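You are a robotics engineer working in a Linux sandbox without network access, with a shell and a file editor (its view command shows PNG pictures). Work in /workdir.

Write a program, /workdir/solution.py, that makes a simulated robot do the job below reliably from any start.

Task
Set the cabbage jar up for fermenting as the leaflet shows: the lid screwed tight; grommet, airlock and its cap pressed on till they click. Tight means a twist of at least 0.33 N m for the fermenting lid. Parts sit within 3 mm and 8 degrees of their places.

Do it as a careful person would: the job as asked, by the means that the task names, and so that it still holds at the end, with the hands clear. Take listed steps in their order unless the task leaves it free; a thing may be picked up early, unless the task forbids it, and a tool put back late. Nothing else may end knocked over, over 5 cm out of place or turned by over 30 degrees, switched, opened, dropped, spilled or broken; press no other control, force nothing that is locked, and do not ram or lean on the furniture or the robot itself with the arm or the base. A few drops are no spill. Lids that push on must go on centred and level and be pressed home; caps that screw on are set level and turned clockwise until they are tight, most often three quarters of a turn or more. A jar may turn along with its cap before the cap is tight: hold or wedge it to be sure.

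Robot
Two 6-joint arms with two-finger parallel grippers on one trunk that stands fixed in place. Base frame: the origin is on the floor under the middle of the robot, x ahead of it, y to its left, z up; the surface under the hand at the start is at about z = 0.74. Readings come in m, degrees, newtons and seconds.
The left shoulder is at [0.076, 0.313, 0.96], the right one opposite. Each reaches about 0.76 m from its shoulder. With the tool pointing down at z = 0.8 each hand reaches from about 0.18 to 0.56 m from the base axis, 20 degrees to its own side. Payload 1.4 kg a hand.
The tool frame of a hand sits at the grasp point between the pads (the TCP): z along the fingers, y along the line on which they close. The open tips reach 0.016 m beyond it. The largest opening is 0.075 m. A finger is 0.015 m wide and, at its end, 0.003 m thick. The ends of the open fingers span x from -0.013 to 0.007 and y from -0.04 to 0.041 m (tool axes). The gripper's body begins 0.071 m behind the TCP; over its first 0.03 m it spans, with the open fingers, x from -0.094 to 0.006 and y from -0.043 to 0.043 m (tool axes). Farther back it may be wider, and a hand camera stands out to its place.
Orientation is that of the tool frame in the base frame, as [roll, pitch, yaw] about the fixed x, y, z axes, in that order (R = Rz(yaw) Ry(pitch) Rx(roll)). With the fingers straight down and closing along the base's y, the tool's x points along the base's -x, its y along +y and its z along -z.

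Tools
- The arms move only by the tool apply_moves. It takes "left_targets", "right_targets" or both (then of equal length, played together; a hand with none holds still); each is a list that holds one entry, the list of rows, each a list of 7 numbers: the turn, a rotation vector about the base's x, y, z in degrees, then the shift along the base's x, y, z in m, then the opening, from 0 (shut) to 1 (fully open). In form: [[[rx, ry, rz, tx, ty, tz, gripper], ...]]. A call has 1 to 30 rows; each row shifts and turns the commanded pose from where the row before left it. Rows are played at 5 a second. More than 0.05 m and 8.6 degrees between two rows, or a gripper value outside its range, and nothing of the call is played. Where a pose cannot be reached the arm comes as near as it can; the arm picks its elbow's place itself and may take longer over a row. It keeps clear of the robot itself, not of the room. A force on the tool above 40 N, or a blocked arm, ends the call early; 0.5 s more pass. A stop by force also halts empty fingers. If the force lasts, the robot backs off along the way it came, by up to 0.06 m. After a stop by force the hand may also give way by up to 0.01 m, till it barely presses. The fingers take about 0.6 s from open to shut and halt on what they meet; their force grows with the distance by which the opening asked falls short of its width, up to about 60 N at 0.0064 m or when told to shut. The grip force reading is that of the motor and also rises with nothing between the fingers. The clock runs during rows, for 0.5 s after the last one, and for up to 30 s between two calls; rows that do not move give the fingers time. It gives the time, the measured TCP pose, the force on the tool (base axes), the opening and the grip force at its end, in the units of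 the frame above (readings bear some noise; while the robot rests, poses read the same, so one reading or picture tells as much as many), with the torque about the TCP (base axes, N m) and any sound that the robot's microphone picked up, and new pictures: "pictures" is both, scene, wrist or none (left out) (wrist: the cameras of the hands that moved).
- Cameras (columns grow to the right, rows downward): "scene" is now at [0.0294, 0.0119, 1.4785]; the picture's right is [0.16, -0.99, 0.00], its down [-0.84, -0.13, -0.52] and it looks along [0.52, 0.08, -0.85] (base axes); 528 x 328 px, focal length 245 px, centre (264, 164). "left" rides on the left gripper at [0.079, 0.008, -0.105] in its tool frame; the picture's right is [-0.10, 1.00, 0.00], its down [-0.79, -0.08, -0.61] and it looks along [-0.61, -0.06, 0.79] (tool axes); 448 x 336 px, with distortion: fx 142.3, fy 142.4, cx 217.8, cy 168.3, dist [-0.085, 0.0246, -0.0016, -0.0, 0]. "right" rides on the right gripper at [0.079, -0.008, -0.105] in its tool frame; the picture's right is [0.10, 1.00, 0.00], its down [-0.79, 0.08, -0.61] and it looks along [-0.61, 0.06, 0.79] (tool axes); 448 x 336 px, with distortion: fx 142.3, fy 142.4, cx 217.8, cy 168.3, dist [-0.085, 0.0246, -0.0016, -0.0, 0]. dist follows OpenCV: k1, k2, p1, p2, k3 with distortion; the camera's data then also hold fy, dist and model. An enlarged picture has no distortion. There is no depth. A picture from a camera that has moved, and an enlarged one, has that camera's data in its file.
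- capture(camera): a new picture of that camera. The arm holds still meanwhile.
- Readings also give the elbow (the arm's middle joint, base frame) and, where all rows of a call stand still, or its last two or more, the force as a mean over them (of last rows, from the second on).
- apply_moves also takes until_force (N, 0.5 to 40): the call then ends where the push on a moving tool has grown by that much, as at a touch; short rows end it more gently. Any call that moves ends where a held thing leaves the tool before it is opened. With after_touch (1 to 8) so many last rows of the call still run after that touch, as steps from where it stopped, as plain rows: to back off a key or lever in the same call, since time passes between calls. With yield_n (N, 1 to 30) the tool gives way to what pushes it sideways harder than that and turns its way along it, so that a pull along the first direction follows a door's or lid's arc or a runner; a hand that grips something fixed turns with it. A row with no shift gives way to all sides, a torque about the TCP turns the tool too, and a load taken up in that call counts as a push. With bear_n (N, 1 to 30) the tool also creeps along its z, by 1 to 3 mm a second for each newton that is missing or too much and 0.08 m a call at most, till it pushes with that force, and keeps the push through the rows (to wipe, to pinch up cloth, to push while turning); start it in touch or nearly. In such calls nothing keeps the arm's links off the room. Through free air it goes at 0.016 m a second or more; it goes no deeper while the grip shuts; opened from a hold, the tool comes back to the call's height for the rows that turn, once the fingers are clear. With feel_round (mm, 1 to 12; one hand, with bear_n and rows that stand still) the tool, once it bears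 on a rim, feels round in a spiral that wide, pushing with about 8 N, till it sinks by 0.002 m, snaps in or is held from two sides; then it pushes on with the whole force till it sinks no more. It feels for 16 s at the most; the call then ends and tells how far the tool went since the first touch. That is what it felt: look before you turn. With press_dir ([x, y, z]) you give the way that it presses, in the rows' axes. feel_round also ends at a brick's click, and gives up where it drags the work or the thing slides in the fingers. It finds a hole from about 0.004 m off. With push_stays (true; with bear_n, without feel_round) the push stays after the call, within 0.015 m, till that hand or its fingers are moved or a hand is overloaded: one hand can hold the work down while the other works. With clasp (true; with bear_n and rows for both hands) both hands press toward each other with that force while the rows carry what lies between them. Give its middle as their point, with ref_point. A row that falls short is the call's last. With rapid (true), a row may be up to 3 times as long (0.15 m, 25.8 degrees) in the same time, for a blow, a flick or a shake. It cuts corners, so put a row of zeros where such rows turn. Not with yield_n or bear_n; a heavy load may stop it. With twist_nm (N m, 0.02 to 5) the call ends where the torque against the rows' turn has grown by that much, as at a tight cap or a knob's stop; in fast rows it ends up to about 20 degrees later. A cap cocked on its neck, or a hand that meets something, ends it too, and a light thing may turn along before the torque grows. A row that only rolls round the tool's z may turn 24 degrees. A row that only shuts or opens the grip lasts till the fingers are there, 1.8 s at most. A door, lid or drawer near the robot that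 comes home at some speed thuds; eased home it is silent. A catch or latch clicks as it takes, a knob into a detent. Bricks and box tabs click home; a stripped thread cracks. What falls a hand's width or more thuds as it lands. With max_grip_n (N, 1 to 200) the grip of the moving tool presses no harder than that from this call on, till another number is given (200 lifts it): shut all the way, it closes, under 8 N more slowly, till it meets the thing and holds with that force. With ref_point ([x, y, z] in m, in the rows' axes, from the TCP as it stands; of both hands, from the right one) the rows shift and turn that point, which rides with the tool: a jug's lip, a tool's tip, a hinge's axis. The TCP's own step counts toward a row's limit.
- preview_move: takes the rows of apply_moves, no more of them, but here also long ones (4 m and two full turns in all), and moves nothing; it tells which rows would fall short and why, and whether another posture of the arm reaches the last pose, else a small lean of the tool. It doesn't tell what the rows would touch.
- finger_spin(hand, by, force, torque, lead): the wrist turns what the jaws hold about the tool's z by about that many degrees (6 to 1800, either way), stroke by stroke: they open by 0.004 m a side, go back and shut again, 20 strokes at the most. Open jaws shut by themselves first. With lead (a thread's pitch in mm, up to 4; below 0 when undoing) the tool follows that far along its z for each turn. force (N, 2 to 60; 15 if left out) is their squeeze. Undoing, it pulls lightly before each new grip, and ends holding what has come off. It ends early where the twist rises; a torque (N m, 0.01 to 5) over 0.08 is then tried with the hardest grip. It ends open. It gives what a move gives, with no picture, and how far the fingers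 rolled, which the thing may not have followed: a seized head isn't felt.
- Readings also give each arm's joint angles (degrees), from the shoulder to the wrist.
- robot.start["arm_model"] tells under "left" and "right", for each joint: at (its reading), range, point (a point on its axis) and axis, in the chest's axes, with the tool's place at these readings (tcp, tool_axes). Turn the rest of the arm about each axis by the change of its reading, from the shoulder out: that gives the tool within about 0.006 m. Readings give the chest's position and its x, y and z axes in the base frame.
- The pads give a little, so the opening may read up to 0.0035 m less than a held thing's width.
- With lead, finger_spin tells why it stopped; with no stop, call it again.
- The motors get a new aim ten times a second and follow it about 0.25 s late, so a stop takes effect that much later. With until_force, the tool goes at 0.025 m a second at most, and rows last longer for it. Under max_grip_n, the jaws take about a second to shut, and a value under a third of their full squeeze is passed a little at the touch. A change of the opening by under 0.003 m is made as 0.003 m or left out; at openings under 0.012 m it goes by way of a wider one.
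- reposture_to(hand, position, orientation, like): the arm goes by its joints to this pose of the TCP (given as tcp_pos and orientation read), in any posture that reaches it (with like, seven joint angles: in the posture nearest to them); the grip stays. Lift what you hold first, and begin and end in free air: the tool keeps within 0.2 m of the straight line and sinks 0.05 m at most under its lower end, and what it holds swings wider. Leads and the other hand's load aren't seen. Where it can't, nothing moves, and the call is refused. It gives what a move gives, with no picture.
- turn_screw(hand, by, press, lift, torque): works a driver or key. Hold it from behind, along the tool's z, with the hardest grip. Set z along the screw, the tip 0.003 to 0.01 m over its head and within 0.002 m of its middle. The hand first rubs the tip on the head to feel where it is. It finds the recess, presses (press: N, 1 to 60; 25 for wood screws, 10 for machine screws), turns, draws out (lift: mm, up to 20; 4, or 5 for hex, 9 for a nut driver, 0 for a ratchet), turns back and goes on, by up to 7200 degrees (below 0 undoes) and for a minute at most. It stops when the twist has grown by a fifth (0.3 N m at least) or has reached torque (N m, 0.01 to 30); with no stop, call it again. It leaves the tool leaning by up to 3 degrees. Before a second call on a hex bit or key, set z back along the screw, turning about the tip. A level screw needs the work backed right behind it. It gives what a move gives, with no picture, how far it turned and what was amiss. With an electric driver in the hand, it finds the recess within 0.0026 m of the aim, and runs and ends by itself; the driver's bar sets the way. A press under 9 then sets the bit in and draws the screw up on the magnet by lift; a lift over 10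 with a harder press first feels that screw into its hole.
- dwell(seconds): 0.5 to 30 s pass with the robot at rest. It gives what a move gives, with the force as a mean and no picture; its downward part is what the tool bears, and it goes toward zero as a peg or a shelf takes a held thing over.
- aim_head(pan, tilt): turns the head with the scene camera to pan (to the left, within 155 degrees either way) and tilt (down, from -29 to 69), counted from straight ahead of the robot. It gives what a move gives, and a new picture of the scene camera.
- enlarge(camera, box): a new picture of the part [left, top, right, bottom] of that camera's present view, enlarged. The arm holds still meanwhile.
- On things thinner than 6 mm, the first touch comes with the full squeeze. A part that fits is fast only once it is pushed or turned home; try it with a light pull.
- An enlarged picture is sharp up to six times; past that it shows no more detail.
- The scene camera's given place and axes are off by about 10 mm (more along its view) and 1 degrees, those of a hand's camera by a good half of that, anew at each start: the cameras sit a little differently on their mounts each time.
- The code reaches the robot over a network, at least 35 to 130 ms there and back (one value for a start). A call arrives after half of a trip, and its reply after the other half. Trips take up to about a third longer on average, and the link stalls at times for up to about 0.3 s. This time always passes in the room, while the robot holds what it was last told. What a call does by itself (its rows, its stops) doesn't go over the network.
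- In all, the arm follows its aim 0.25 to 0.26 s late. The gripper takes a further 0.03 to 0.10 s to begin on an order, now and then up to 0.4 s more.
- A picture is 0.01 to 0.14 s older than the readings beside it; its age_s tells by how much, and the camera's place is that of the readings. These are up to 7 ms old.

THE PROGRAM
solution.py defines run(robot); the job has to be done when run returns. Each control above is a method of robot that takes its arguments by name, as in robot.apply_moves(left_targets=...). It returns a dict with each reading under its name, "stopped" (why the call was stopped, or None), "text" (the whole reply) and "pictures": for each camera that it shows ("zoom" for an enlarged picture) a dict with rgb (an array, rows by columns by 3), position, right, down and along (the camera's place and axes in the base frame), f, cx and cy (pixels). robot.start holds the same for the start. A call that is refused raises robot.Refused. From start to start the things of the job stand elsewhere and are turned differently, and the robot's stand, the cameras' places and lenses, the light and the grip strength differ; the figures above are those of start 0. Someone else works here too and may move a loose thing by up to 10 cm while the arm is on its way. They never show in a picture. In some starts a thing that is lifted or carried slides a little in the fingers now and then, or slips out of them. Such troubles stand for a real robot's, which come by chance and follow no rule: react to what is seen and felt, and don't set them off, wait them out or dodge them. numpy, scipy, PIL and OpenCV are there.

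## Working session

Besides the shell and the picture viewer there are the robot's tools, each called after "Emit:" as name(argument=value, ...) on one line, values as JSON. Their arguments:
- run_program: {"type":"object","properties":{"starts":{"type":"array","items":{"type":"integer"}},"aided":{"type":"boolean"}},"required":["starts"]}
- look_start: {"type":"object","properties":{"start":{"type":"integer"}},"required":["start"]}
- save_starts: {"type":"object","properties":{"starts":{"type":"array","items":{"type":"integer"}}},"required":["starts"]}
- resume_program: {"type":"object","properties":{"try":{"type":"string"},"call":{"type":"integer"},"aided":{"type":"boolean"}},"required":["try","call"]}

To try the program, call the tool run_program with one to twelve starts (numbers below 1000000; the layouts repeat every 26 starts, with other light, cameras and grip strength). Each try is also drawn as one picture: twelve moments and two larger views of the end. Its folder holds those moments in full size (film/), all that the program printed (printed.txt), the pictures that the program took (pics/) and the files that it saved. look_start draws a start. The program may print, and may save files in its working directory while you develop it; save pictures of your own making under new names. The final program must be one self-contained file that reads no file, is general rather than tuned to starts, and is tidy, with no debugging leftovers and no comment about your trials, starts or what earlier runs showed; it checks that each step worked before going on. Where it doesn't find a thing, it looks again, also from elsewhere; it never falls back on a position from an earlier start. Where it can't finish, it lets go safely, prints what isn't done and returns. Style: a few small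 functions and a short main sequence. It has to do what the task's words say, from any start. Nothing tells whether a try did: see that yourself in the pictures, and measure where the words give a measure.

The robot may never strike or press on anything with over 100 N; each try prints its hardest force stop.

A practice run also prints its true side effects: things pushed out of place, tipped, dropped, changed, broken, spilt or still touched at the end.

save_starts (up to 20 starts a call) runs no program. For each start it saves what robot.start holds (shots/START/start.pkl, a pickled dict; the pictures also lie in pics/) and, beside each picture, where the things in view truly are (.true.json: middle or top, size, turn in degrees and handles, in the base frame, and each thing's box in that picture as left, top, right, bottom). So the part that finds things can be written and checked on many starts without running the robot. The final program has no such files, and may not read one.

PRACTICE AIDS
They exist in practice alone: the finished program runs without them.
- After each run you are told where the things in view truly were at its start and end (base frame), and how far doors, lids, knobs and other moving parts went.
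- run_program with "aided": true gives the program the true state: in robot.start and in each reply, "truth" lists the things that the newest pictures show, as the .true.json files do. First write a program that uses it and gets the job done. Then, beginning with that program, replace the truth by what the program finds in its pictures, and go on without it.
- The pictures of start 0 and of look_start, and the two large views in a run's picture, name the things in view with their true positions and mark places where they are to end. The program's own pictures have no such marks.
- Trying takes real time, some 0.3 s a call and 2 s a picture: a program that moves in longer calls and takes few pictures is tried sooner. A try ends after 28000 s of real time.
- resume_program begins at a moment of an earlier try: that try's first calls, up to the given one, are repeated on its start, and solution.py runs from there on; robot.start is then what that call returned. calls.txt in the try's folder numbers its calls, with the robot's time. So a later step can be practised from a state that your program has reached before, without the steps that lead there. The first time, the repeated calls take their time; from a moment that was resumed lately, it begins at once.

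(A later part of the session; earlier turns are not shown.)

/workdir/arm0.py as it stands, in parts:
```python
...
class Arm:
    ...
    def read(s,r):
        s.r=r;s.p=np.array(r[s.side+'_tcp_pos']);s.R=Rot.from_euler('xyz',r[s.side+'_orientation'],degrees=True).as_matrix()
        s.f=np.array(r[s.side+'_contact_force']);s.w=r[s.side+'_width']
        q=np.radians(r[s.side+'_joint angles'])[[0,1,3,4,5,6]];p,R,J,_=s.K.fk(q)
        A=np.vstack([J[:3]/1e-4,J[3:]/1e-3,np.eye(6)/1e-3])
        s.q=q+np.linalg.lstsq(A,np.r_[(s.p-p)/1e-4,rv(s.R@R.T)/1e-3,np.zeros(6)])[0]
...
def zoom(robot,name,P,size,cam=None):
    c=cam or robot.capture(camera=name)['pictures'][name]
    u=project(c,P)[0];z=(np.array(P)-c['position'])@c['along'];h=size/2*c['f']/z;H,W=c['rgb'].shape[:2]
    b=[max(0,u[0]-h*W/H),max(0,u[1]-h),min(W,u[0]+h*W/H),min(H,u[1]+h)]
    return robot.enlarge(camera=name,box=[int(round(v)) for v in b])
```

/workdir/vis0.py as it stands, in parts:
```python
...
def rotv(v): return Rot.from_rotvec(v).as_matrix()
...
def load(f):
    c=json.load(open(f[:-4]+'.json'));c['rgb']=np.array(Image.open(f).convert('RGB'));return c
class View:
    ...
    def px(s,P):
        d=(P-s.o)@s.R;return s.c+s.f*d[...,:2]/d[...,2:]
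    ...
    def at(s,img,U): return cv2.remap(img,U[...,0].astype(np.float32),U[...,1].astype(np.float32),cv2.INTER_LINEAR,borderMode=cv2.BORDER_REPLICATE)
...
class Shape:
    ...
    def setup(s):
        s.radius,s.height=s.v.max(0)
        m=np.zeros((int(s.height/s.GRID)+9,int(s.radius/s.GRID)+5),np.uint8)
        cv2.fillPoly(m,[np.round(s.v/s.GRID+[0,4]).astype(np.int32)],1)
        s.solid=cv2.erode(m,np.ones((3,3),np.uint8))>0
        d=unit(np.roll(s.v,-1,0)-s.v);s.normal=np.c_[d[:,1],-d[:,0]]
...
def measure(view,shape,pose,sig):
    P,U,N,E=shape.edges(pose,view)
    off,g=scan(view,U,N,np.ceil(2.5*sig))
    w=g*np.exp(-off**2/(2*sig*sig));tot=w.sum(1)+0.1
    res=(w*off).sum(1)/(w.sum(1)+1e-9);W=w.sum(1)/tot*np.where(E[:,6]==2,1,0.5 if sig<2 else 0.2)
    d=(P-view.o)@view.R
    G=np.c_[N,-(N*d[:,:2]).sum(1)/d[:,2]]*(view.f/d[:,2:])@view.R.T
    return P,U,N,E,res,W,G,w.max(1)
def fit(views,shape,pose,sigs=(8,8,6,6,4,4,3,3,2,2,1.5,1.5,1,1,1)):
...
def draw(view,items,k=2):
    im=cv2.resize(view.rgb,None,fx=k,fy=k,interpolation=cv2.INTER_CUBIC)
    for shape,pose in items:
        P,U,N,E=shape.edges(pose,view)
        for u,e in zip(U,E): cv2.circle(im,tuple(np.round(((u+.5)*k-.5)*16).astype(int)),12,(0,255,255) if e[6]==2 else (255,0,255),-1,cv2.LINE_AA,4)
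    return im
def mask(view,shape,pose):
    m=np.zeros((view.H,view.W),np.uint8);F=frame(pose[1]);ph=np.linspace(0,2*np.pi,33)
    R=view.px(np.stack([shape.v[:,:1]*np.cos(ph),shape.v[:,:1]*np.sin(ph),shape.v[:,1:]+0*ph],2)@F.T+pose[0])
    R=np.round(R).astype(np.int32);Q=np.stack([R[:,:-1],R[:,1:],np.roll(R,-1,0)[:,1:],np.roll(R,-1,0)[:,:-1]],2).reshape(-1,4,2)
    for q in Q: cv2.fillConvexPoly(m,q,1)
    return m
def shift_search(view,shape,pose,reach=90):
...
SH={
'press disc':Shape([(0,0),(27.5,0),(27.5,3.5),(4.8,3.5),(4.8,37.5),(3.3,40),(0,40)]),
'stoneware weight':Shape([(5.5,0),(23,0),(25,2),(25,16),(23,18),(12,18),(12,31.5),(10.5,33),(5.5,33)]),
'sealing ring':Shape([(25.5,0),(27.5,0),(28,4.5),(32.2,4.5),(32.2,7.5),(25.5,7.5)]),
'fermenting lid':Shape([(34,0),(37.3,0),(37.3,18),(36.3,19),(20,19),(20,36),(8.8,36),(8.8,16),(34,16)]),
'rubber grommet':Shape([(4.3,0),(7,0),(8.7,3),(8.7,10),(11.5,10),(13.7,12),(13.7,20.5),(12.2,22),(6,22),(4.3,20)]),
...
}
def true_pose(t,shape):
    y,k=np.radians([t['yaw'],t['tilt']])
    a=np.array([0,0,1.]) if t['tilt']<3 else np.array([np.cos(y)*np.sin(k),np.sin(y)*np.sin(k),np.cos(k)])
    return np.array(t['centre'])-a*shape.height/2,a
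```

```bash
cd /workdir; cat > dims.py <<'E'
from vis0 import *
def fit_dims(sh,obs,fixed=(),ties=(),iters=12,prior=0.0015,sigs=None):
    v0=sh.v.copy();n=len(v0);poses=[o[1] for o in obs]
    for it in range(iters):
        sig=([3,2.5,2,2,1.5,1.5]+[1]*99)[it] if sigs is None else sigs
        H=np.eye(2*n)/prior**2;b=(v0-sh.v).ravel()/prior**2;keep=[];cnt=np.zeros(n)
        for k in fixed: H[k,k]+=1e14;b[k]+=1e14*(v0-sh.v).ravel()[k]
        for i,j in ties:
            e=np.zeros(2*n);e[i]=1;e[j]=-1;H+=1e13*np.outer(e,e);b-=1e13*e*(e@(sh.v-v0).ravel())
        for (v,_),(c,a) in zip(obs,poses):
            P,U,N,E,res,W,G,sup=measure(v,sh,(c,a),sig);mid=c+a*sh.height/2
            J=np.c_[G,np.cross(P-mid,G)];rad=P-c-np.outer((P-c)@a,a);rad/=np.linalg.norm(rad,axis=1)[:,None]+1e-9
            D=np.zeros((len(P),n,2));g=np.c_[(G*rad).sum(1),G@a];i=E[:,7].astype(int);t=E[:,8:9];ar=np.arange(len(P))
            D[ar,i]+=g*(1-t);D[ar,(i+1)%n]+=g*t;D=D.reshape(len(P),-1);np.add.at(cnt,i,sup)
            A=np.linalg.inv(J.T@(J*W[:,None])+np.diag([1/.02**2]*3+[25]*3));B=J.T@(D*W[:,None]);r=J.T@(W*res)
            H+=D.T@(D*W[:,None])-B.T@A@B;b+=D.T@(W*res)-B.T@A@r;keep.append((A,B,r,mid))
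        x=np.linalg.solve(H,b)*1.4;h=sh.height
        sh.v=sh.v+x.reshape(-1,2);sh.v[v0[:,0]==0,0]=0;sh.setup()
        for k,(A,B,r,mid) in enumerate(keep):
            y=A@(r*1.4-B@x);a=rotv(y[3:])@poses[k][1];poses[k]=(mid+y[:3]-a*h/2,a)
    print([tuple(float(round(1000*y,2)) for y in p) for p in sh.v]);print('   n',cnt.astype(int))
    return poses
def gallery(items,out,n=4,size=400,k=2):
    ims=[]
    for v,L in items:
        sh,p=L[0];im=draw(v,L,k);u=(v.px(p[0]+p[1]*sh.height/2)*k).astype(int)
        h=min(399,int(np.hypot(sh.radius,sh.height/2)*v.f/((p[0]+p[1]*sh.height/2-v.o)@v.R[:,2])*1.15*k));u=np.clip(u,0,[v.W*k,v.H*k])
        ims.append(cv2.resize(np.pad(im,((400,400),(400,400),(0,0)))[u[1]+400-h:u[1]+400+h,u[0]+400-h:u[0]+400+h],(size,size),interpolation=cv2.INTER_AREA))
    ims+=[ims[0]*0]*(-len(ims)%n)
    Image.fromarray(np.vstack([np.hstack(ims[i:i+n]) for i in range(0,len(ims),n)])).save(out)
E
cat > t5.py <<'E'
from dims import *
import pickle
out=pickle.load(open('cal.pkl','rb'));O=sum(out.values(),[])
cfg={'press disc':([3,2],[(2,4),(5,7),(6,8),(11,13)]),'sealing ring':([1,3,6],[(6,8),(9,11),(0,10),(5,7)]),
'fermenting lid':([1,3,2],[(2,4),(7,9),(8,10),(11,13),(12,14)]),'rubber grommet':([1,3,10],[(4,6),(7,9),(10,12),(15,17)]),
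'airlock cap':([1,3,2],[(2,4),(7,9)]),'airlock float':([1,3,2],[(2,4),(7,9)]),'stoneware weight':([1,3,15],[(4,6),(9,11),(10,12),(15,17)])}
items=[]
for n,(fx,ti) in cfg.items():
    obs=[(o[3],o[4]) for o in O if o[0]==n and o[6]>(0.45 if 'wei' in n else 0.66)];print(n,len(obs))
    ps=fit_dims(SH[n],obs,fx,ti)
    items+=[(obs[i][0],[(SH[n],ps[i])]) for i in (1,-2)]
gallery(items,'pics/a.png',5,320)
E
python t5.py
```

```text
press disc 15
[(0.0, 0.0), (27.5, 0.0), (27.5, 2.92), (4.83, 2.92), (4.83, 35.59), (3.47, 39.2), (0.0, 39.2)]
   n [   0  605 1420  632  116  152    0]
sealing ring 15
[(25.62, 0.0), (27.5, 0.0), (28.0, 4.83), (32.2, 4.83), (32.2, 7.03), (25.62, 7.03)]
   n [ 835    0    0  774 1811 1503]
fermenting lid 12
[(34.0, 0.0), (37.3, 0.0), (37.3, 17.77), (37.45, 18.06), (20.07, 18.06), (20.07, 35.39), (9.29, 35.39), (9.29, 14.67), (34.0, 16.0)]
   n [   0  653  270 1287  366  784  432   51    0]
rubber grommet 10
[(3.78, -0.0), (6.86, 0.0), (8.01, 1.38), (8.01, 9.82), (12.03, 9.82), (13.7, 11.62), (13.7, 20.38), (12.36, 22.13), (6.05, 22.13), (4.6, 20.58)]
   n [  0  37 108   0  35 334 375 395 191 164]
airlock cap 8
[(18.5, 0.0), (20.5, 0.0), (20.5, 15.06), (20.63, 15.27), (0.0, 15.27), (0.0, 12.0), (18.5, 12.0)]
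   n [  0 405 131 592   0   0   0]
airlock float 10
[(10.5, 0.0), (12.0, 0.0), (12.0, 33.59), (11.95, 35.41), (0.0, 35.41), (0.0, 33.0), (10.5, 33.0)]
   n [  0 557 184 408   0   0   0]
stoneware weight 14
[(5.5, 0.0), (25.07, 0.0), (25.54, 0.75), (25.54, 13.94), (23.68, 16.25), (12.8, 16.25), (12.8, 31.25), (11.39, 33.0), (5.39, 33.0)]
   n [  0  95 440 793 673 318 388 378 217]
```

```bash
cd /workdir; python - <<'E'
import re
s=open('vis0.py').read()
i=s.index("SH={");j=s.index("def true_pose")
s=s[:i]+'''SH={
'press disc':Shape([(0,0),(27.5,0),(27.5,3),(4.85,3),(4.85,36.5),(3.4,39.5),(0,39.5)]),
'stoneware weight':Shape([(5.5,0),(24.5,0),(25.3,1),(25.3,14),(23.6,16.2),(12.8,16.2),(12.8,31.3),(11.4,33),(5.4,33)]),
'sealing ring':Shape([(25.6,0),(27.5,0),(28,4.8),(32.2,4.8),(32.2,7.1),(25.6,7.1)]),
'fermenting lid':Shape([(34,0),(37.35,0),(37.35,18),(20,18),(20,35.5),(9.3,35.5),(9.3,15),(34,15)]),
'rubber grommet':Shape([(4.5,0),(6.8,0),(8.3,2),(8.3,9.8),(12,9.8),(13.7,11.6),(13.7,20.4),(12.3,22),(6,22),(4.5,20.5)]),
'airlock body':Shape([(0,0),(3,0),(4.2,2),(4.2,19),(8,19),(8,23),(18,29),(18,84),(16,84),(16,31),(0,31)]),
'airlock float':Shape([(10.5,0),(12,0),(12,35.5),(0,35.5),(0,33),(10.5,33)]),
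'airlock cap':Shape([(18.5,0),(20.5,0),(20.5,15.4),(0,15.4),(0,12),(18.5,12)]),
}
'''+s[j:]
open('vis0.py','w').write(s)
E
cat > t6.py <<'E'
from dims import *
import pickle,glob
np.set_printoptions(precision=2,suppress=True,linewidth=200)
def chroma(rgb):
    l=np.log(np.asarray(rgb,np.float32)+8);return np.stack([l[...,0]-l[...,1],l[...,2]-l[...,1],l.mean(-1)],-1)
R={};items=[]
for d in sorted(glob.glob('runs/007*')):
    T=pickle.load(open(d+'/T.pkl','rb'));fs=sorted(glob.glob(d+'/pics/*zoom.png'))
    v=View(load(glob.glob(d+'/pics/00[3-5]_scene.png')[0]));X=np.stack(np.meshgrid(np.linspace(.22,.36,20),np.linspace(-.2,.25,30),[.74]),-1)[:,:,0]
    wood=np.median(chroma(v.at(v.rgb,v.px(X))).reshape(-1,3),0);R.setdefault('wood',[]).append(wood)
    for n,f in zip([n for n in T if 'hose' not in n and 'board' not in n],fs[3:]):
        if n not in SH:continue
        v=View(load(f));sh=SH[n];tp=true_pose(T[n],sh);best=None
        for a in([tp[1]] if T[n]['tilt']<30 else [np.array([np.cos(y),np.sin(y),0]) for y in np.arange(12)*np.pi/6]):
            mid=np.array(T[n]['centre']);p=shift_search(v,sh,(mid-a*sh.height/2,a),45);p,q=fit([v],sh,p,(4,4,3,3,2,2,1.5,1,1))
            if best is None or q>best[1]:best=p,q
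        p,q=best;m=cv2.erode(mask(v,sh,p),np.ones((3,3)))>0;C=chroma(v.rgb)
        c=np.median(C[m],0);R.setdefault(n,[]).append(np.r_[c[:2]-wood[:2],c[2]-np.median(C[...,2]),q,np.median(abs(C[m]-c),0)]);items.append((v,[(sh,p)]))
for n in R: print(n,'\n',np.array(R[n]).T[:4])
gallery(items,'pics/a.png',8,200,3)
E
python t6.py
```

```text
wood 
 [[ 0.29  0.26  0.25  0.22  0.37  0.28]
 [-0.29 -0.27 -0.3  -0.25 -0.41 -0.28]
 [ 4.78  4.92  4.79  4.83  4.93  4.56]]
press disc 
 [[-0.84 -0.79 -0.82 -0.88 -0.81 -0.88]
 [-0.15 -0.12 -0.14 -0.13 -0.14 -0.15]
 [-0.14 -0.13 -0.18 -0.13 -0.1  -0.12]
 [ 0.95  0.86  0.96  0.94  0.95  0.93]]
stoneware weight 
 [[-0.13 -0.11 -0.12 -0.14 -0.11 -0.13]
 [ 0.05  0.07  0.05  0.06  0.06  0.06]
 [ 0.22  0.06  0.24 -0.04  0.14  0.21]
 [ 0.69  0.74  0.73  0.75  0.71  0.74]]
sealing ring 
 [[ 0.61  0.62  0.61  0.61  0.62  0.62]
 [-0.06 -0.04 -0.06 -0.04 -0.05 -0.06]
 [-0.1  -0.14 -0.09 -0.12 -0.09 -0.11]
 [ 0.93  0.93  0.93  0.93  0.92  0.93]]
airlock float 
 [[-0.02 -0.05 -0.05 -0.04 -0.04 -0.06]
 [-1.02 -0.81 -0.83 -1.16 -0.97 -0.96]
 [-0.18  0.02  0.04  0.05  0.03  0.14]
 [ 0.9   0.93  0.75  0.87  0.95  0.91]]
fermenting lid 
 [[-0.25 -0.24 -0.25 -0.26 -0.24 -0.26]
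 [ 0.26  0.27  0.26  0.27  0.27  0.27]
 [-0.21 -0.24 -0.2  -0.24 -0.15 -0.22]
 [ 0.83  0.33  0.85  0.37  0.83  0.86]]
rubber grommet 
 [[-0.21 -0.19 -0.21 -0.22 -0.15 -0.23]
 [ 0.24  0.25  0.25  0.25  0.23  0.26]
 [-0.77 -0.94 -0.74 -0.86 -1.19 -0.81]
 [ 0.95  0.61  0.91  0.9   0.76  0.94]]
airlock body 
 [[-0.46 -0.47 -0.41 -0.47 -0.21 -0.47]
 [ 0.41  0.42  0.38  0.39  0.23  0.42]
 [ 0.12  0.05  0.21  0.15  0.58  0.18]
 [ 0.41  0.74  0.39  0.52  0.41  0.73]]
airlock cap 
 [[ 0.75  0.44  1.03  0.9   0.9   0.98]
 [ 0.19  0.24  0.11  0.13  0.15  0.14]
 [-0.32 -0.03 -0.47 -0.5  -0.44 -0.42]
 [ 0.92  0.64  0.94  0.62  0.94  0.96]]
```

View /workdir/pics/a.png

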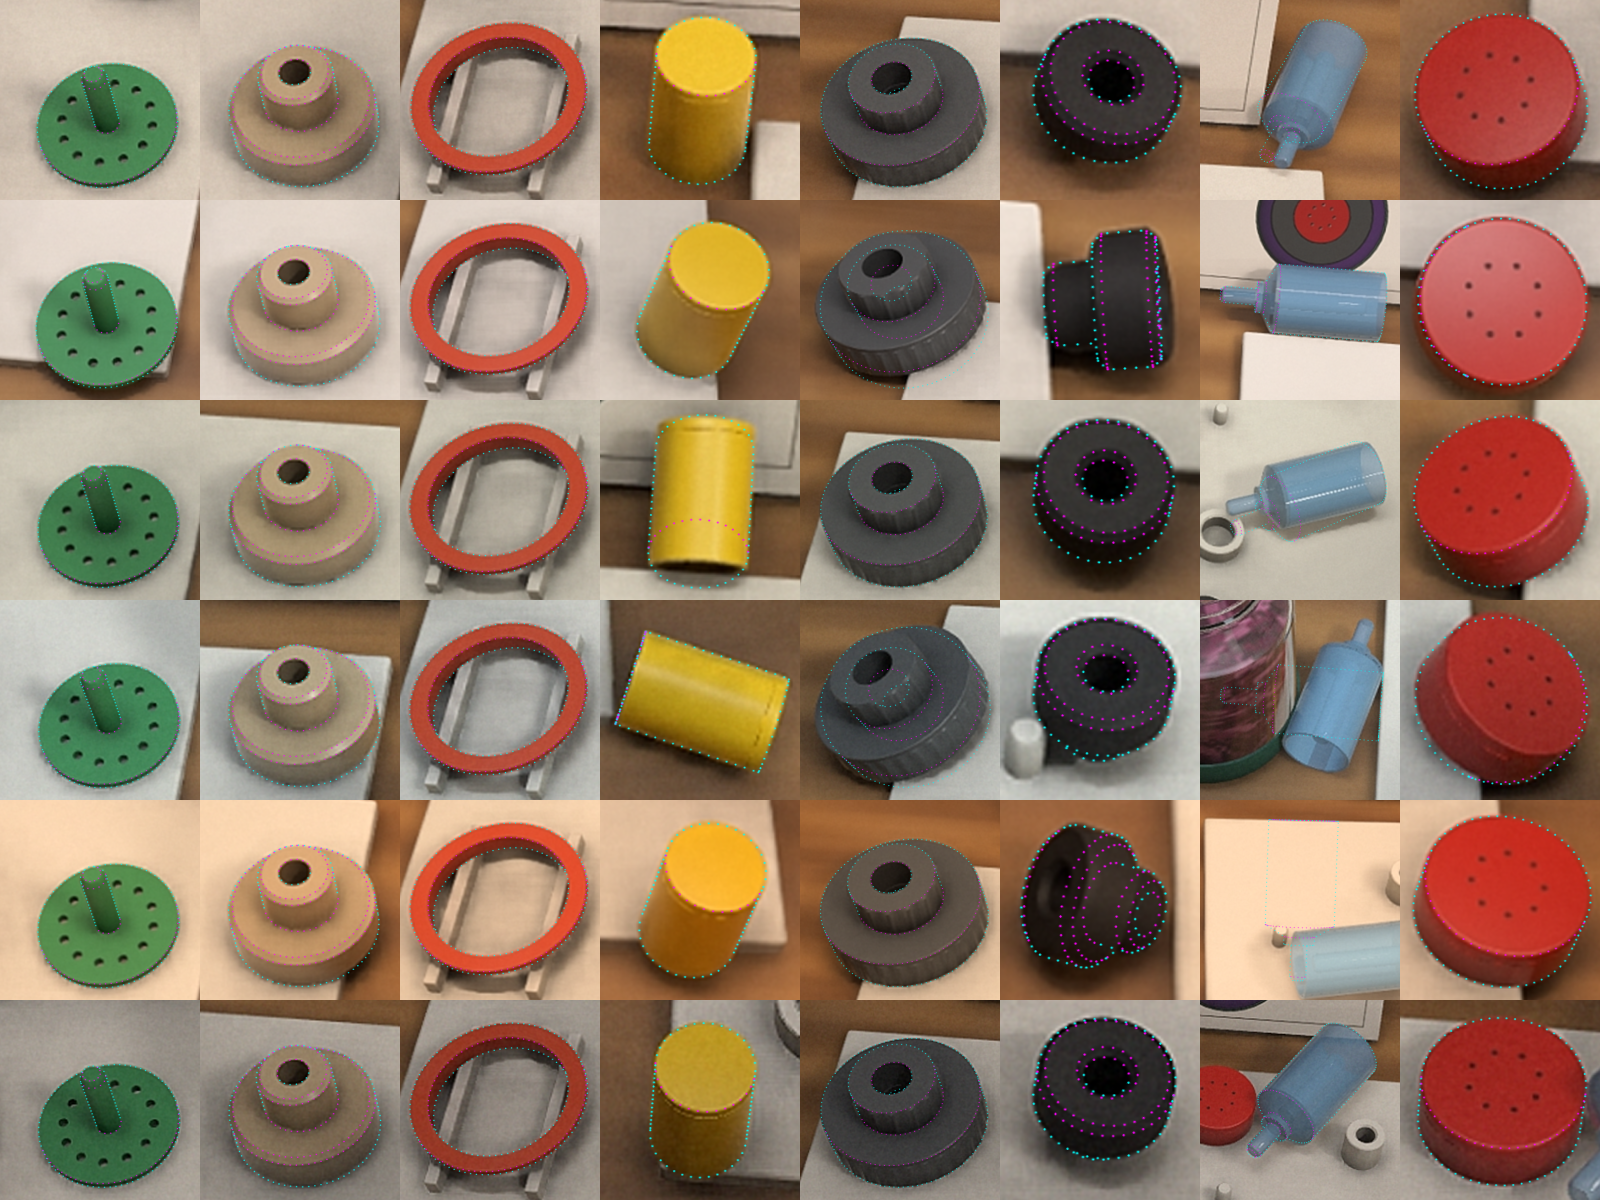

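```bash
cd /workdir && ls -la && cat mk.sh && cat kin.py && cat arm0.py
```

```text
total 205580
drwxr-xr-x  7 agent agent      4096 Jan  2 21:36 .
drwxr-xr-x 22 root  root       4096 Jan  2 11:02 ..
-rw-r--r--  1 agent agent      3651 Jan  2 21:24 arm0.py
-rw-r--r--  1 agent agent 210413609 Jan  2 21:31 cal.pkl
-rw-r--r--  1 agent agent      2092 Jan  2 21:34 dims.py
drwxr-xr-x  2 agent agent      4096 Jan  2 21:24 exp
-rw-r--r--  1 agent agent      1331 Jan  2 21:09 kin.py
-rw-r--r--  1 agent agent      3255 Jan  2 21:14 lib.py
-rwxr-xr-x  1 agent agent        90 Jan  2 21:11 mk.sh
drwxr-xr-x  2 agent agent      4096 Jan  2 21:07 pics
drwxr-xr-x 16 agent agent      4096 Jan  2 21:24 runs
-rw-r--r--  1 agent agent       685 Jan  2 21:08 sheet.py
drwxr-xr-x 18 agent agent      4096 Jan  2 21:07 shots
-rw-r--r--  1 agent agent      6742 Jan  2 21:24 solution.py
drwxr-xr-x  3 agent agent      4096 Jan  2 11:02 start0
-rw-r--r--  1 agent agent      1196 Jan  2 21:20 t1.py
-rw-r--r--  1 agent agent      1654 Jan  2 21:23 t2.py
-rw-r--r--  1 agent agent       980 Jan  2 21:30 t3.py
-rw-r--r--  1 agent agent      1556 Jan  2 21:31 t4.py
-rw-r--r--  1 agent agent       730 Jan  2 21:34 t5.py
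-rw-r--r--  1 agent agent      1406 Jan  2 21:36 t6.py
-rw-r--r--  1 agent agent      7488 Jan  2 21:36 vis0.py
#!/bin/bash
cat "$@" | grep -v -E '^from (kin|lib|vis|ctl) import' > /workdir/solution.py
import numpy as np
from scipy.spatial.transform import Rotation as Rot
def rotv(v): return Rot.from_rotvec(v).as_matrix()
class Kin:
    def __init__(s,start,side):
        m=start['arm_model'][side]; k=[0,1,3,4,5,6]
        C=np.array(start['chest axes']).T; o=np.array(start['chest position'])
        s.q0=np.radians(m['at'])[k]; s.lim=np.radians(m['range'])[k]
        s.pt=np.array(m['point'])[k]@C.T+o; s.ax=np.array(m['axis'])[k]@C.T
        s.ax/=np.linalg.norm(s.ax,axis=1)[:,None]
        s.p0=C@m['tcp']+o; s.R0=Rot.from_matrix(C@np.array(m['tool_axes']).T).as_matrix()
    def fk(s,q):
        R=np.eye(3);t=np.zeros(3);A=[];P=[]
        Rs=rotv(s.ax*(q-s.q0)[:,None])
        for i in range(6):
            A.append(R@s.ax[i]);P.append(R@s.pt[i]+t)
            t=t+R@(s.pt[i]-Rs[i]@s.pt[i]);R=R@Rs[i]
        p=R@s.p0+t;A=np.array(A);P=np.array(P)
        return p,R@s.R0,np.vstack([np.cross(A,p-P).T,A.T]),P
    def ik(s,p,R,q=None):
        q=s.q0.copy() if q is None else q.copy()
        for i in range(60):
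            p1,R1,J,_=s.fk(q)
            e=np.r_[p-p1,0.2*Rot.from_matrix(R@R1.T).as_rotvec()];J[3:]*=0.2
            if np.linalg.norm(e)<2e-4: return q
            d=np.linalg.solve(J.T@J+1e-4*np.eye(6),J.T@e)
            q=np.clip(q+d/max(1,abs(d).max()/0.4),s.lim[:,0],s.lim[:,1])
        return None
import numpy as np, time, pickle
from kin import *
np.set_printoptions(precision=4,suppress=True,linewidth=200)
DOWN=np.diag([-1.,1,-1])
def rv(R): return Rot.from_matrix(R).as_rotvec()
def rz(d): return rotv([0,0,np.radians(d)])
def ry(d): return rotv([0,np.radians(d),0])
def rx(d): return rotv([np.radians(d),0,0])
def truth(r): return {t['name']:t for t in r.get('truth',[])}
class Arm:
    def __init__(s,robot,side):
        s.robot=robot;s.side=side;s.K=Kin(robot.start,side);s.read(robot.start);s.cq=s.q.copy();s.g=1.
        s.K.lim=s.K.lim+np.radians([4,-4]);s.K.lim[2,0]=np.radians(30)
        s.play=np.radians([.45,1.55,1.05,1.1,1.2,.85]);s.bias=np.zeros(6)
    def read(s,r):
        s.r=r;s.p=np.array(r[s.side+'_tcp_pos']);s.R=Rot.from_euler('xyz',r[s.side+'_orientation'],degrees=True).as_matrix()
        s.f=np.array(r[s.side+'_contact_force']);s.w=r[s.side+'_width']
        q=np.radians(r[s.side+'_joint angles'])[[0,1,3,4,5,6]];p,R,J,_=s.K.fk(q)
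        A=np.vstack([J[:3]/1e-4,J[3:]/1e-3,np.eye(6)/1e-3])
        s.q=q+np.linalg.lstsq(A,np.r_[(s.p-p)/1e-4,rv(s.R@R.T)/1e-3,np.zeros(6)])[0]
    def send(s,C,step=0.035,hold=0,**k):
        rows=[];p0,R0=s.K.fk(s.cq)[:2];c0=s.cq
        for c in C:
            p,R=s.K.fk(c)[:2];n=int(max(np.linalg.norm(p-p0)/step,np.linalg.norm(rv(R@R0.T))/0.125))+1
            for x in np.linspace(c0,c,n+1)[1:]:
                p,R=s.K.fk(x)[:2];rows.append([*map(float,np.degrees(rv(R@R0.T))),*map(float,p-p0),s.g]);p0,R0=p,R
            c0=c
        rows+=[[0]*6+[s.g]]*hold;s.cq=c0;k.setdefault('pictures','none')
        for i in range(0,len(rows),30):
            s.read(s.robot.apply_moves(**{s.side+'_targets':[rows[i:i+30]]},**k))
            if s.r['stopped']: s.cq=s.q.copy();s.bias*=0;break
        return s.r
    def follow(s,Q,**k):
        q0=s.q;C=[];way=np.zeros(6);last=q0.copy()
        for q in Q:
            go=abs(q-last)>np.radians(0.08);way[go]=np.sign(q-last)[go];last[go]=q[go];C.append(q+way*s.play+s.bias)
        s.send(C,**k)
        if not s.r['stopped']:
            lag=s.cq-s.bias-s.q;moved=(abs(s.q-q0)>np.radians(0.1))&(way!=0)
            s.bias+=np.where(moved,0.6*(lag-way*s.play),lag-np.clip(lag,-s.play,s.play))
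        return s.r
    def go(s,p,R,g=None,**k):
        if g is not None:s.g=g
        q=s.K.ik(np.array(p,float),R,s.q)
        if q is None: print('UNREACHABLE',p);return None
        return s.follow(np.linspace(s.q,q,2+int(abs(q-s.q).max()/0.12))[1:],**k)
    def settle(s,p,R,tol=0.0005,n=5):
        log=[]
        for i in range(n):
            e=np.r_[p-s.p,rv(R@s.R.T)];log.append(round(np.linalg.norm(e[:3])*1000,1))
            if np.linalg.norm(e[:3])<tol and np.linalg.norm(e[3:])<0.02:break
            J=s.K.fk(s.q)[2];W=np.array([1,1,1,.03,.03,.01]);free=np.ones(6,bool)
            for _ in range(3):
                A=J*W[:,None]*free;d=np.linalg.solve(A.T@A+np.diag([.1,.05,.05,.01,.01,.01])**2,A.T@(W*e));free&=abs(d)>np.radians(0.09)
            s.follow([s.q+d*free])
        return log
def project(c,P):
    d=np.atleast_2d(P)-c['position'];z=d@c['along'];x=d@c['right']/z;y=d@c['down']/z
    if 'dist' in c:
        k=c['dist'];r2=x*x+y*y;m=1+k[0]*r2+k[1]*r2*r2
        x,y=x*m+2*k[2]*x*y,y*m+k[2]*(r2+2*y*y)
    return np.c_[c['cx']+c['f']*x,c['cy']+c.get('fy',c['f'])*y]
def zoom(robot,name,P,size,cam=None):
    c=cam or robot.capture(camera=name)['pictures'][name]
    u=project(c,P)[0];z=(np.array(P)-c['position'])@c['along'];h=size/2*c['f']/z;H,W=c['rgb'].shape[:2]
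    b=[max(0,u[0]-h*W/H),max(0,u[1]-h),min(W,u[0]+h*W/H),min(H,u[1]+h)]
    return robot.enlarge(camera=name,box=[int(round(v)) for v in b])
```

```bash
cd /workdir && cat vis0.py && ls exp runs shots start0 start0/pics && cat exp/e4.py
```

```text
import numpy as np, cv2, json
from PIL import Image
from scipy.spatial.transform import Rotation as Rot
def rotv(v): return Rot.from_rotvec(v).as_matrix()
def unit(v): return v/np.linalg.norm(v,axis=-1,keepdims=True)
def load(f):
    c=json.load(open(f[:-4]+'.json'));c['rgb']=np.array(Image.open(f).convert('RGB'));return c
class View:
    def __init__(s,c):
        s.rgb=c['rgb'];s.o=np.array(c['position'],float);s.R=Rot.from_matrix(np.array([c['right'],c['down'],c['along']]).T).as_matrix()
        s.f=c['f'];s.c=np.array([c['cx'],c['cy']])-0.5;s.H,s.W=s.rgb.shape[:2]
        s.img=cv2.GaussianBlur(np.log(s.rgb.astype(np.float32)+25),(0,0),0.8)
    def px(s,P):
        d=(P-s.o)@s.R;return s.c+s.f*d[...,:2]/d[...,2:]
    def ray(s,u): return unit(np.r_[(np.array(u)-s.c)/s.f,1]@s.R.T)
    def at(s,img,U): return cv2.remap(img,U[...,0].astype(np.float32),U[...,1].astype(np.float32),cv2.INTER_LINEAR,borderMode=cv2.BORDER_REPLICATE)
def frame(a):
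    e=unit(np.cross(a,[1,0,0] if abs(a[0])<0.8 else [0,1,0]));return np.array([e,np.cross(a,e),a]).T
class Shape:
    GRID=0.00025
    def __init__(s,outline,clear=False,rings=()):
        s.v=np.array(outline,float)/1000;s.clear=clear;s.setup()
    def setup(s):
        s.radius,s.height=s.v.max(0)
        m=np.zeros((int(s.height/s.GRID)+9,int(s.radius/s.GRID)+5),np.uint8)
        cv2.fillPoly(m,[np.round(s.v/s.GRID+[0,4]).astype(np.int32)],1)
        s.solid=cv2.erode(m,np.ones((3,3),np.uint8))>0
        d=unit(np.roll(s.v,-1,0)-s.v);s.normal=np.c_[d[:,1],-d[:,0]]
    def hides(s,pose,P,eye):
        F=frame(pose[1]);L=(P-pose[0])@F;D=unit((eye-pose[0])@F-L)
        size=np.hypot(s.radius,s.height/2)
        mid=(([0,0,s.height/2]-L)*D).sum(1,keepdims=True)
        t=np.maximum(mid-size,0.0006)+np.linspace(0,1,90)*np.maximum(mid+size-np.maximum(mid-size,0.0006),0)
        X=L[:,None]+t[...,None]*D[:,None]
        i=np.clip(X[...,2]/s.GRID+4.5,0,s.solid.shape[0]-1).astype(int)
        j=np.minimum(np.hypot(X[...,0],X[...,1])/s.GRID+0.5,s.solid.shape[1]-1).astype(int)
        return s.solid[i,j].any(1)
    def edges(s,pose,view,gap=4):
        F=frame(pose[1]);eye=(view.o-pose[0])@F;step=gap*np.linalg.norm(eye)/view.f
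        rho,az=np.hypot(*eye[:2]),np.arctan2(eye[1],eye[0]);out=[]
        n=len(s.v)
        for i,(r,z) in enumerate(s.v):
            if r<=0:continue
            n0,n1=s.normal[i-1],s.normal[i]
            ph=np.linspace(0,2*np.pi,int(max(12,2*np.pi*r/step)),endpoint=False)
            f0,f1=[m[0]*(rho*np.cos(ph-az)-r)+m[1]*(eye[2]-z)>0 for m in(n0,n1)]
            convex=n0[0]*n1[1]-n0[1]*n1[0]>0
            kind=np.where(f0&f1,1,np.where((f0^f1)&convex,2,0))
            out.append(np.c_[ph*0+r,ph*0+z,ph,ph*0,ph*0+1,ph*0,kind,ph*0+i,ph*0][kind>0])
            r1,z1=s.v[(i+1)%n]
            if n1[0]>0.05 and r1>0:
                c=(r-n1[1]*(eye[2]-z)/n1[0])/rho
                if abs(c)<1:
                    k=int(max(1,np.hypot(r1-r,z1-z)/step));t=(np.arange(k)+.5)/k
                    for sg in(-1,1):
                        out.append(np.c_[r+t*(r1-r),z+t*(z1-z),t*0+az+sg*np.arccos(c),t*0+r1-r,t*0,t*0+z1-z,t*0+2,t*0+i,t])
        E=np.vstack(out);co,si=np.cos(E[:,2]),np.sin(E[:,2])
        P=np.c_[E[:,0]*co,E[:,0]*si,E[:,1]]@F.T+pose[0]
        T=unit(np.c_[E[:,3]*co-E[:,4]*si,E[:,3]*si+E[:,4]*co,E[:,5]])@F.T
        U=view.px(P);ok=(U>3).all(1)&(U<[view.W-4,view.H-4]).all(1)
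        ok[ok]=~s.hides(pose,P[ok],view.o)
        t=unit(view.px(P+1e-4*T)-U)
        return P[ok],U[ok],np.c_[t[:,1],-t[:,0]][ok],E[ok]
def scan(view,U,N,w):
    s=np.arange(-w-1,w+1.01,0.5);T=np.c_[-N[:,1],N[:,0]]
    X=U[:,None]+s[:,None]*N[:,None]
    C=sum(view.at(view.img,X+k*T[:,None]) for k in(-1.5,0,1.5))/3
    G=np.linalg.norm(C[:,2:]-C[:,:-2],axis=2)
    a,b,c=G[:,:-2],G[:,1:-1],G[:,2:]
    peak=(b>a)&(b>=c)
    return s[2:-2]+0.25*np.clip((a-c)/np.minimum(a-2*b+c,-1e-6),-1,1),np.where(peak,b*b/(b*b+0.035**2),0)*(b>0.012)
def measure(view,shape,pose,sig):
    P,U,N,E=shape.edges(pose,view)
    off,g=scan(view,U,N,np.ceil(2.5*sig))
    w=g*np.exp(-off**2/(2*sig*sig));tot=w.sum(1)+0.1
    res=(w*off).sum(1)/(w.sum(1)+1e-9);W=w.sum(1)/tot*np.where(E[:,6]==2,1,0.5 if sig<2 else 0.2)
    d=(P-view.o)@view.R
    G=np.c_[N,-(N*d[:,:2]).sum(1)/d[:,2]]*(view.f/d[:,2:])@view.R.T
    return P,U,N,E,res,W,G,w.max(1)
def fit(views,shape,pose,sigs=(8,8,6,6,4,4,3,3,2,2,1.5,1.5,1,1,1)):
    c,a=pose
    for sig in sigs:
        H=np.diag([1/.02**2]*3+[1/.2**2]*3)*sig**2;b=np.zeros(6);mid=c+a*shape.height/2
        for v in views:
            P,U,N,E,res,W,G,sup=measure(v,shape,(c,a),sig)
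            J=np.c_[G,np.cross(P-mid,G)];H+=J.T@(J*W[:,None]);b+=J.T@(W*res)
        x=np.linalg.solve(H,b)*(1.5 if sig>1 else 1);a=rotv(x[3:])@a;c=mid+x[:3]-a*shape.height/2
    return (c,a),sup[E[:,6]==2].mean()
def draw(view,items,k=2):
    im=cv2.resize(view.rgb,None,fx=k,fy=k,interpolation=cv2.INTER_CUBIC)
    for shape,pose in items:
        P,U,N,E=shape.edges(pose,view)
        for u,e in zip(U,E): cv2.circle(im,tuple(np.round(((u+.5)*k-.5)*16).astype(int)),12,(0,255,255) if e[6]==2 else (255,0,255),-1,cv2.LINE_AA,4)
    return im
def mask(view,shape,pose):
    m=np.zeros((view.H,view.W),np.uint8);F=frame(pose[1]);ph=np.linspace(0,2*np.pi,33)
    R=view.px(np.stack([shape.v[:,:1]*np.cos(ph),shape.v[:,:1]*np.sin(ph),shape.v[:,1:]+0*ph],2)@F.T+pose[0])
    R=np.round(R).astype(np.int32);Q=np.stack([R[:,:-1],R[:,1:],np.roll(R,-1,0)[:,1:],np.roll(R,-1,0)[:,:-1]],2).reshape(-1,4,2)
    for q in Q: cv2.fillConvexPoly(m,q,1)
    return m
def shift_search(view,shape,pose,reach=90):
    gx=cv2.Sobel(view.img,cv2.CV_32F,1,0)/8;gy=cv2.Sobel(view.img,cv2.CV_32F,0,1)/8
    P,U,N,E=shape.edges(pose,view);k=E[:,6]==2;U,N=U[k],N[k]
    bins=np.round(np.arctan2(N[:,1],N[:,0])/np.pi*8).astype(int)%8;S=0
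    for b in range(8):
        t=b*np.pi/8;g=np.linalg.norm(gx*np.cos(t)+gy*np.sin(t),axis=2);o=np.linalg.norm(gy*np.cos(t)-gx*np.sin(t),axis=2)
        g=np.maximum(g-1.5*o,0);g=(g/(g+0.03)).astype(np.float32);g=cv2.GaussianBlur(cv2.dilate(g,np.ones((5,5))),(0,0),2)
        g=np.pad(g,reach)
        for u in np.round(U[bins==b]).astype(int): S=S+g[u[1]:u[1]+2*reach+1,u[0]:u[0]+2*reach+1]
    j,i=np.unravel_index(S.argmax(),S.shape);mid=pose[0]+pose[1]*shape.height/2
    r=view.ray(view.px(mid)+[i-reach,j-reach]);new=view.o+r*np.linalg.norm(mid-view.o)
    a=Rot.align_vectors([r],[unit(mid-view.o)])[0].apply(pose[1])
    return new-a*shape.height/2,a
SH={
'press disc':Shape([(0,0),(27.5,0),(27.5,3),(4.85,3),(4.85,36.5),(3.4,39.5),(0,39.5)]),
'stoneware weight':Shape([(5.5,0),(24.5,0),(25.3,1),(25.3,14),(23.6,16.2),(12.8,16.2),(12.8,31.3),(11.4,33),(5.4,33)]),
'sealing ring':Shape([(25.6,0),(27.5,0),(28,4.8),(32.2,4.8),(32.2,7.1),(25.6,7.1)]),
'fermenting lid':Shape([(34,0),(37.35,0),(37.35,18),(20,18),(20,35.5),(9.3,35.5),(9.3,15),(34,15)]),
'rubber grommet':Shape([(4.5,0),(6.8,0),(8.3,2),(8.3,9.8),(12,9.8),(13.7,11.6),(13.7,20.4),(12.3,22),(6,22),(4.5,20.5)]),
'airlock body':Shape([(0,0),(3,0),(4.2,2),(4.2,19),(8,19),(8,23),(18,29),(18,84),(16,84),(16,31),(0,31)]),
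'airlock float':Shape([(10.5,0),(12,0),(12,35.5),(0,35.5),(0,33),(10.5,33)]),
'airlock cap':Shape([(18.5,0),(20.5,0),(20.5,15.4),(0,15.4),(0,12),(18.5,12)]),
}
def true_pose(t,shape):
    y,k=np.radians([t['yaw'],t['tilt']])
    a=np.array([0,0,1.]) if t['tilt']<3 else np.array([np.cos(y)*np.sin(k),np.sin(y)*np.sin(k),np.cos(k)])
    return np.array(t['centre'])-a*shape.height/2,a
exp:
e1.py
e2.py
e3.py
e4.py

runs:
001_start0
003_start0
004_start0
005_start0
006_start0
007_start2
007_start3
007_start5
007_start6
007_start7
007_start9
008_start0
008_start7
008_start9

shots:
0
1
10
11
12
13
14
15
2
3
4
5
6
7
8
9

start0:
pics

start0/pics:
000_left.json
000_left.png
000_right.json
000_right.png
000_scene.json
000_scene.png
def run(robot):
    L=Arm(robot,'left');R=Arm(robot,'right');T=truth(robot.start);log=[];rng=np.random.default_rng(0)
    for a,sg,names in((L,1,['sealing ring','fermenting lid','press disc','stoneware weight','cabbage jar']),(R,-1,['airlock cap','rubber grommet','airlock float','cabbage jar'])):
        a.go([0.26,0.2*sg,0.85],rz(-20*sg)@DOWN)
        for g in(0.4,1):
            a.go(a.p,a.R,g=g,hold=4);log.append(('tip',a.side,a.r,robot.enlarge(camera=a.side,box=[148,126,288,231])))
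        c0=robot.start['pictures'][a.side];p0=np.array(robot.start[a.side+'_tcp_pos']);R0=Rot.from_euler('xyz',robot.start[a.side+'_orientation'],degrees=True).as_matrix()
        for n in names:
            P=np.array(T[n]['centre']);d=P[:2]-[0.06,0.3*sg];az=np.degrees(np.arctan2(d[1],d[0]));jar='jar' in n
            if jar:P=P+[0,0,.05]
            a.go(np.r_[P[:2]-d/np.linalg.norm(d)*0.1,0.97],rz(az)@ry(-20)@DOWN);k=0
            for tries in range(200):
                roll=rng.uniform(-100,100);tilt=rng.uniform(-5,33)
                if tilt>15:roll*=0.3
                Rt=rz(az)@ry(-tilt)@rz(roll)@DOWN;p=P-Rt[:,2]*rng.uniform(0.05,0.08)+rng.uniform(-.02,.02,3)*[1,1,0]
                if a.K.ik(p,Rt,a.q) is None:continue
                a.go(p,Rt);s=a.settle(p,Rt)
                c=dict(c0);M=a.R@R0.T;c['position']=a.p+M@(c0['position']-p0)
                for x in('right','down','along'):c[x]=M@c0[x]
                z=zoom(robot,a.side,P,0.15 if jar else 0.11,c);log.append((n,a.side,a.r,z));print(s,end=' ');k+=1
                if k==5:break
            print(np.degrees(a.bias).round(2))
            a.go(np.r_[P[:2]-d/np.linalg.norm(d)*0.1,0.97],rz(az)@ry(-20)@DOWN)
        a.go([0.27,0.42*sg,0.95],rz(20*sg)@DOWN)
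    pickle.dump((T,log),open('log.pkl','wb'))
```

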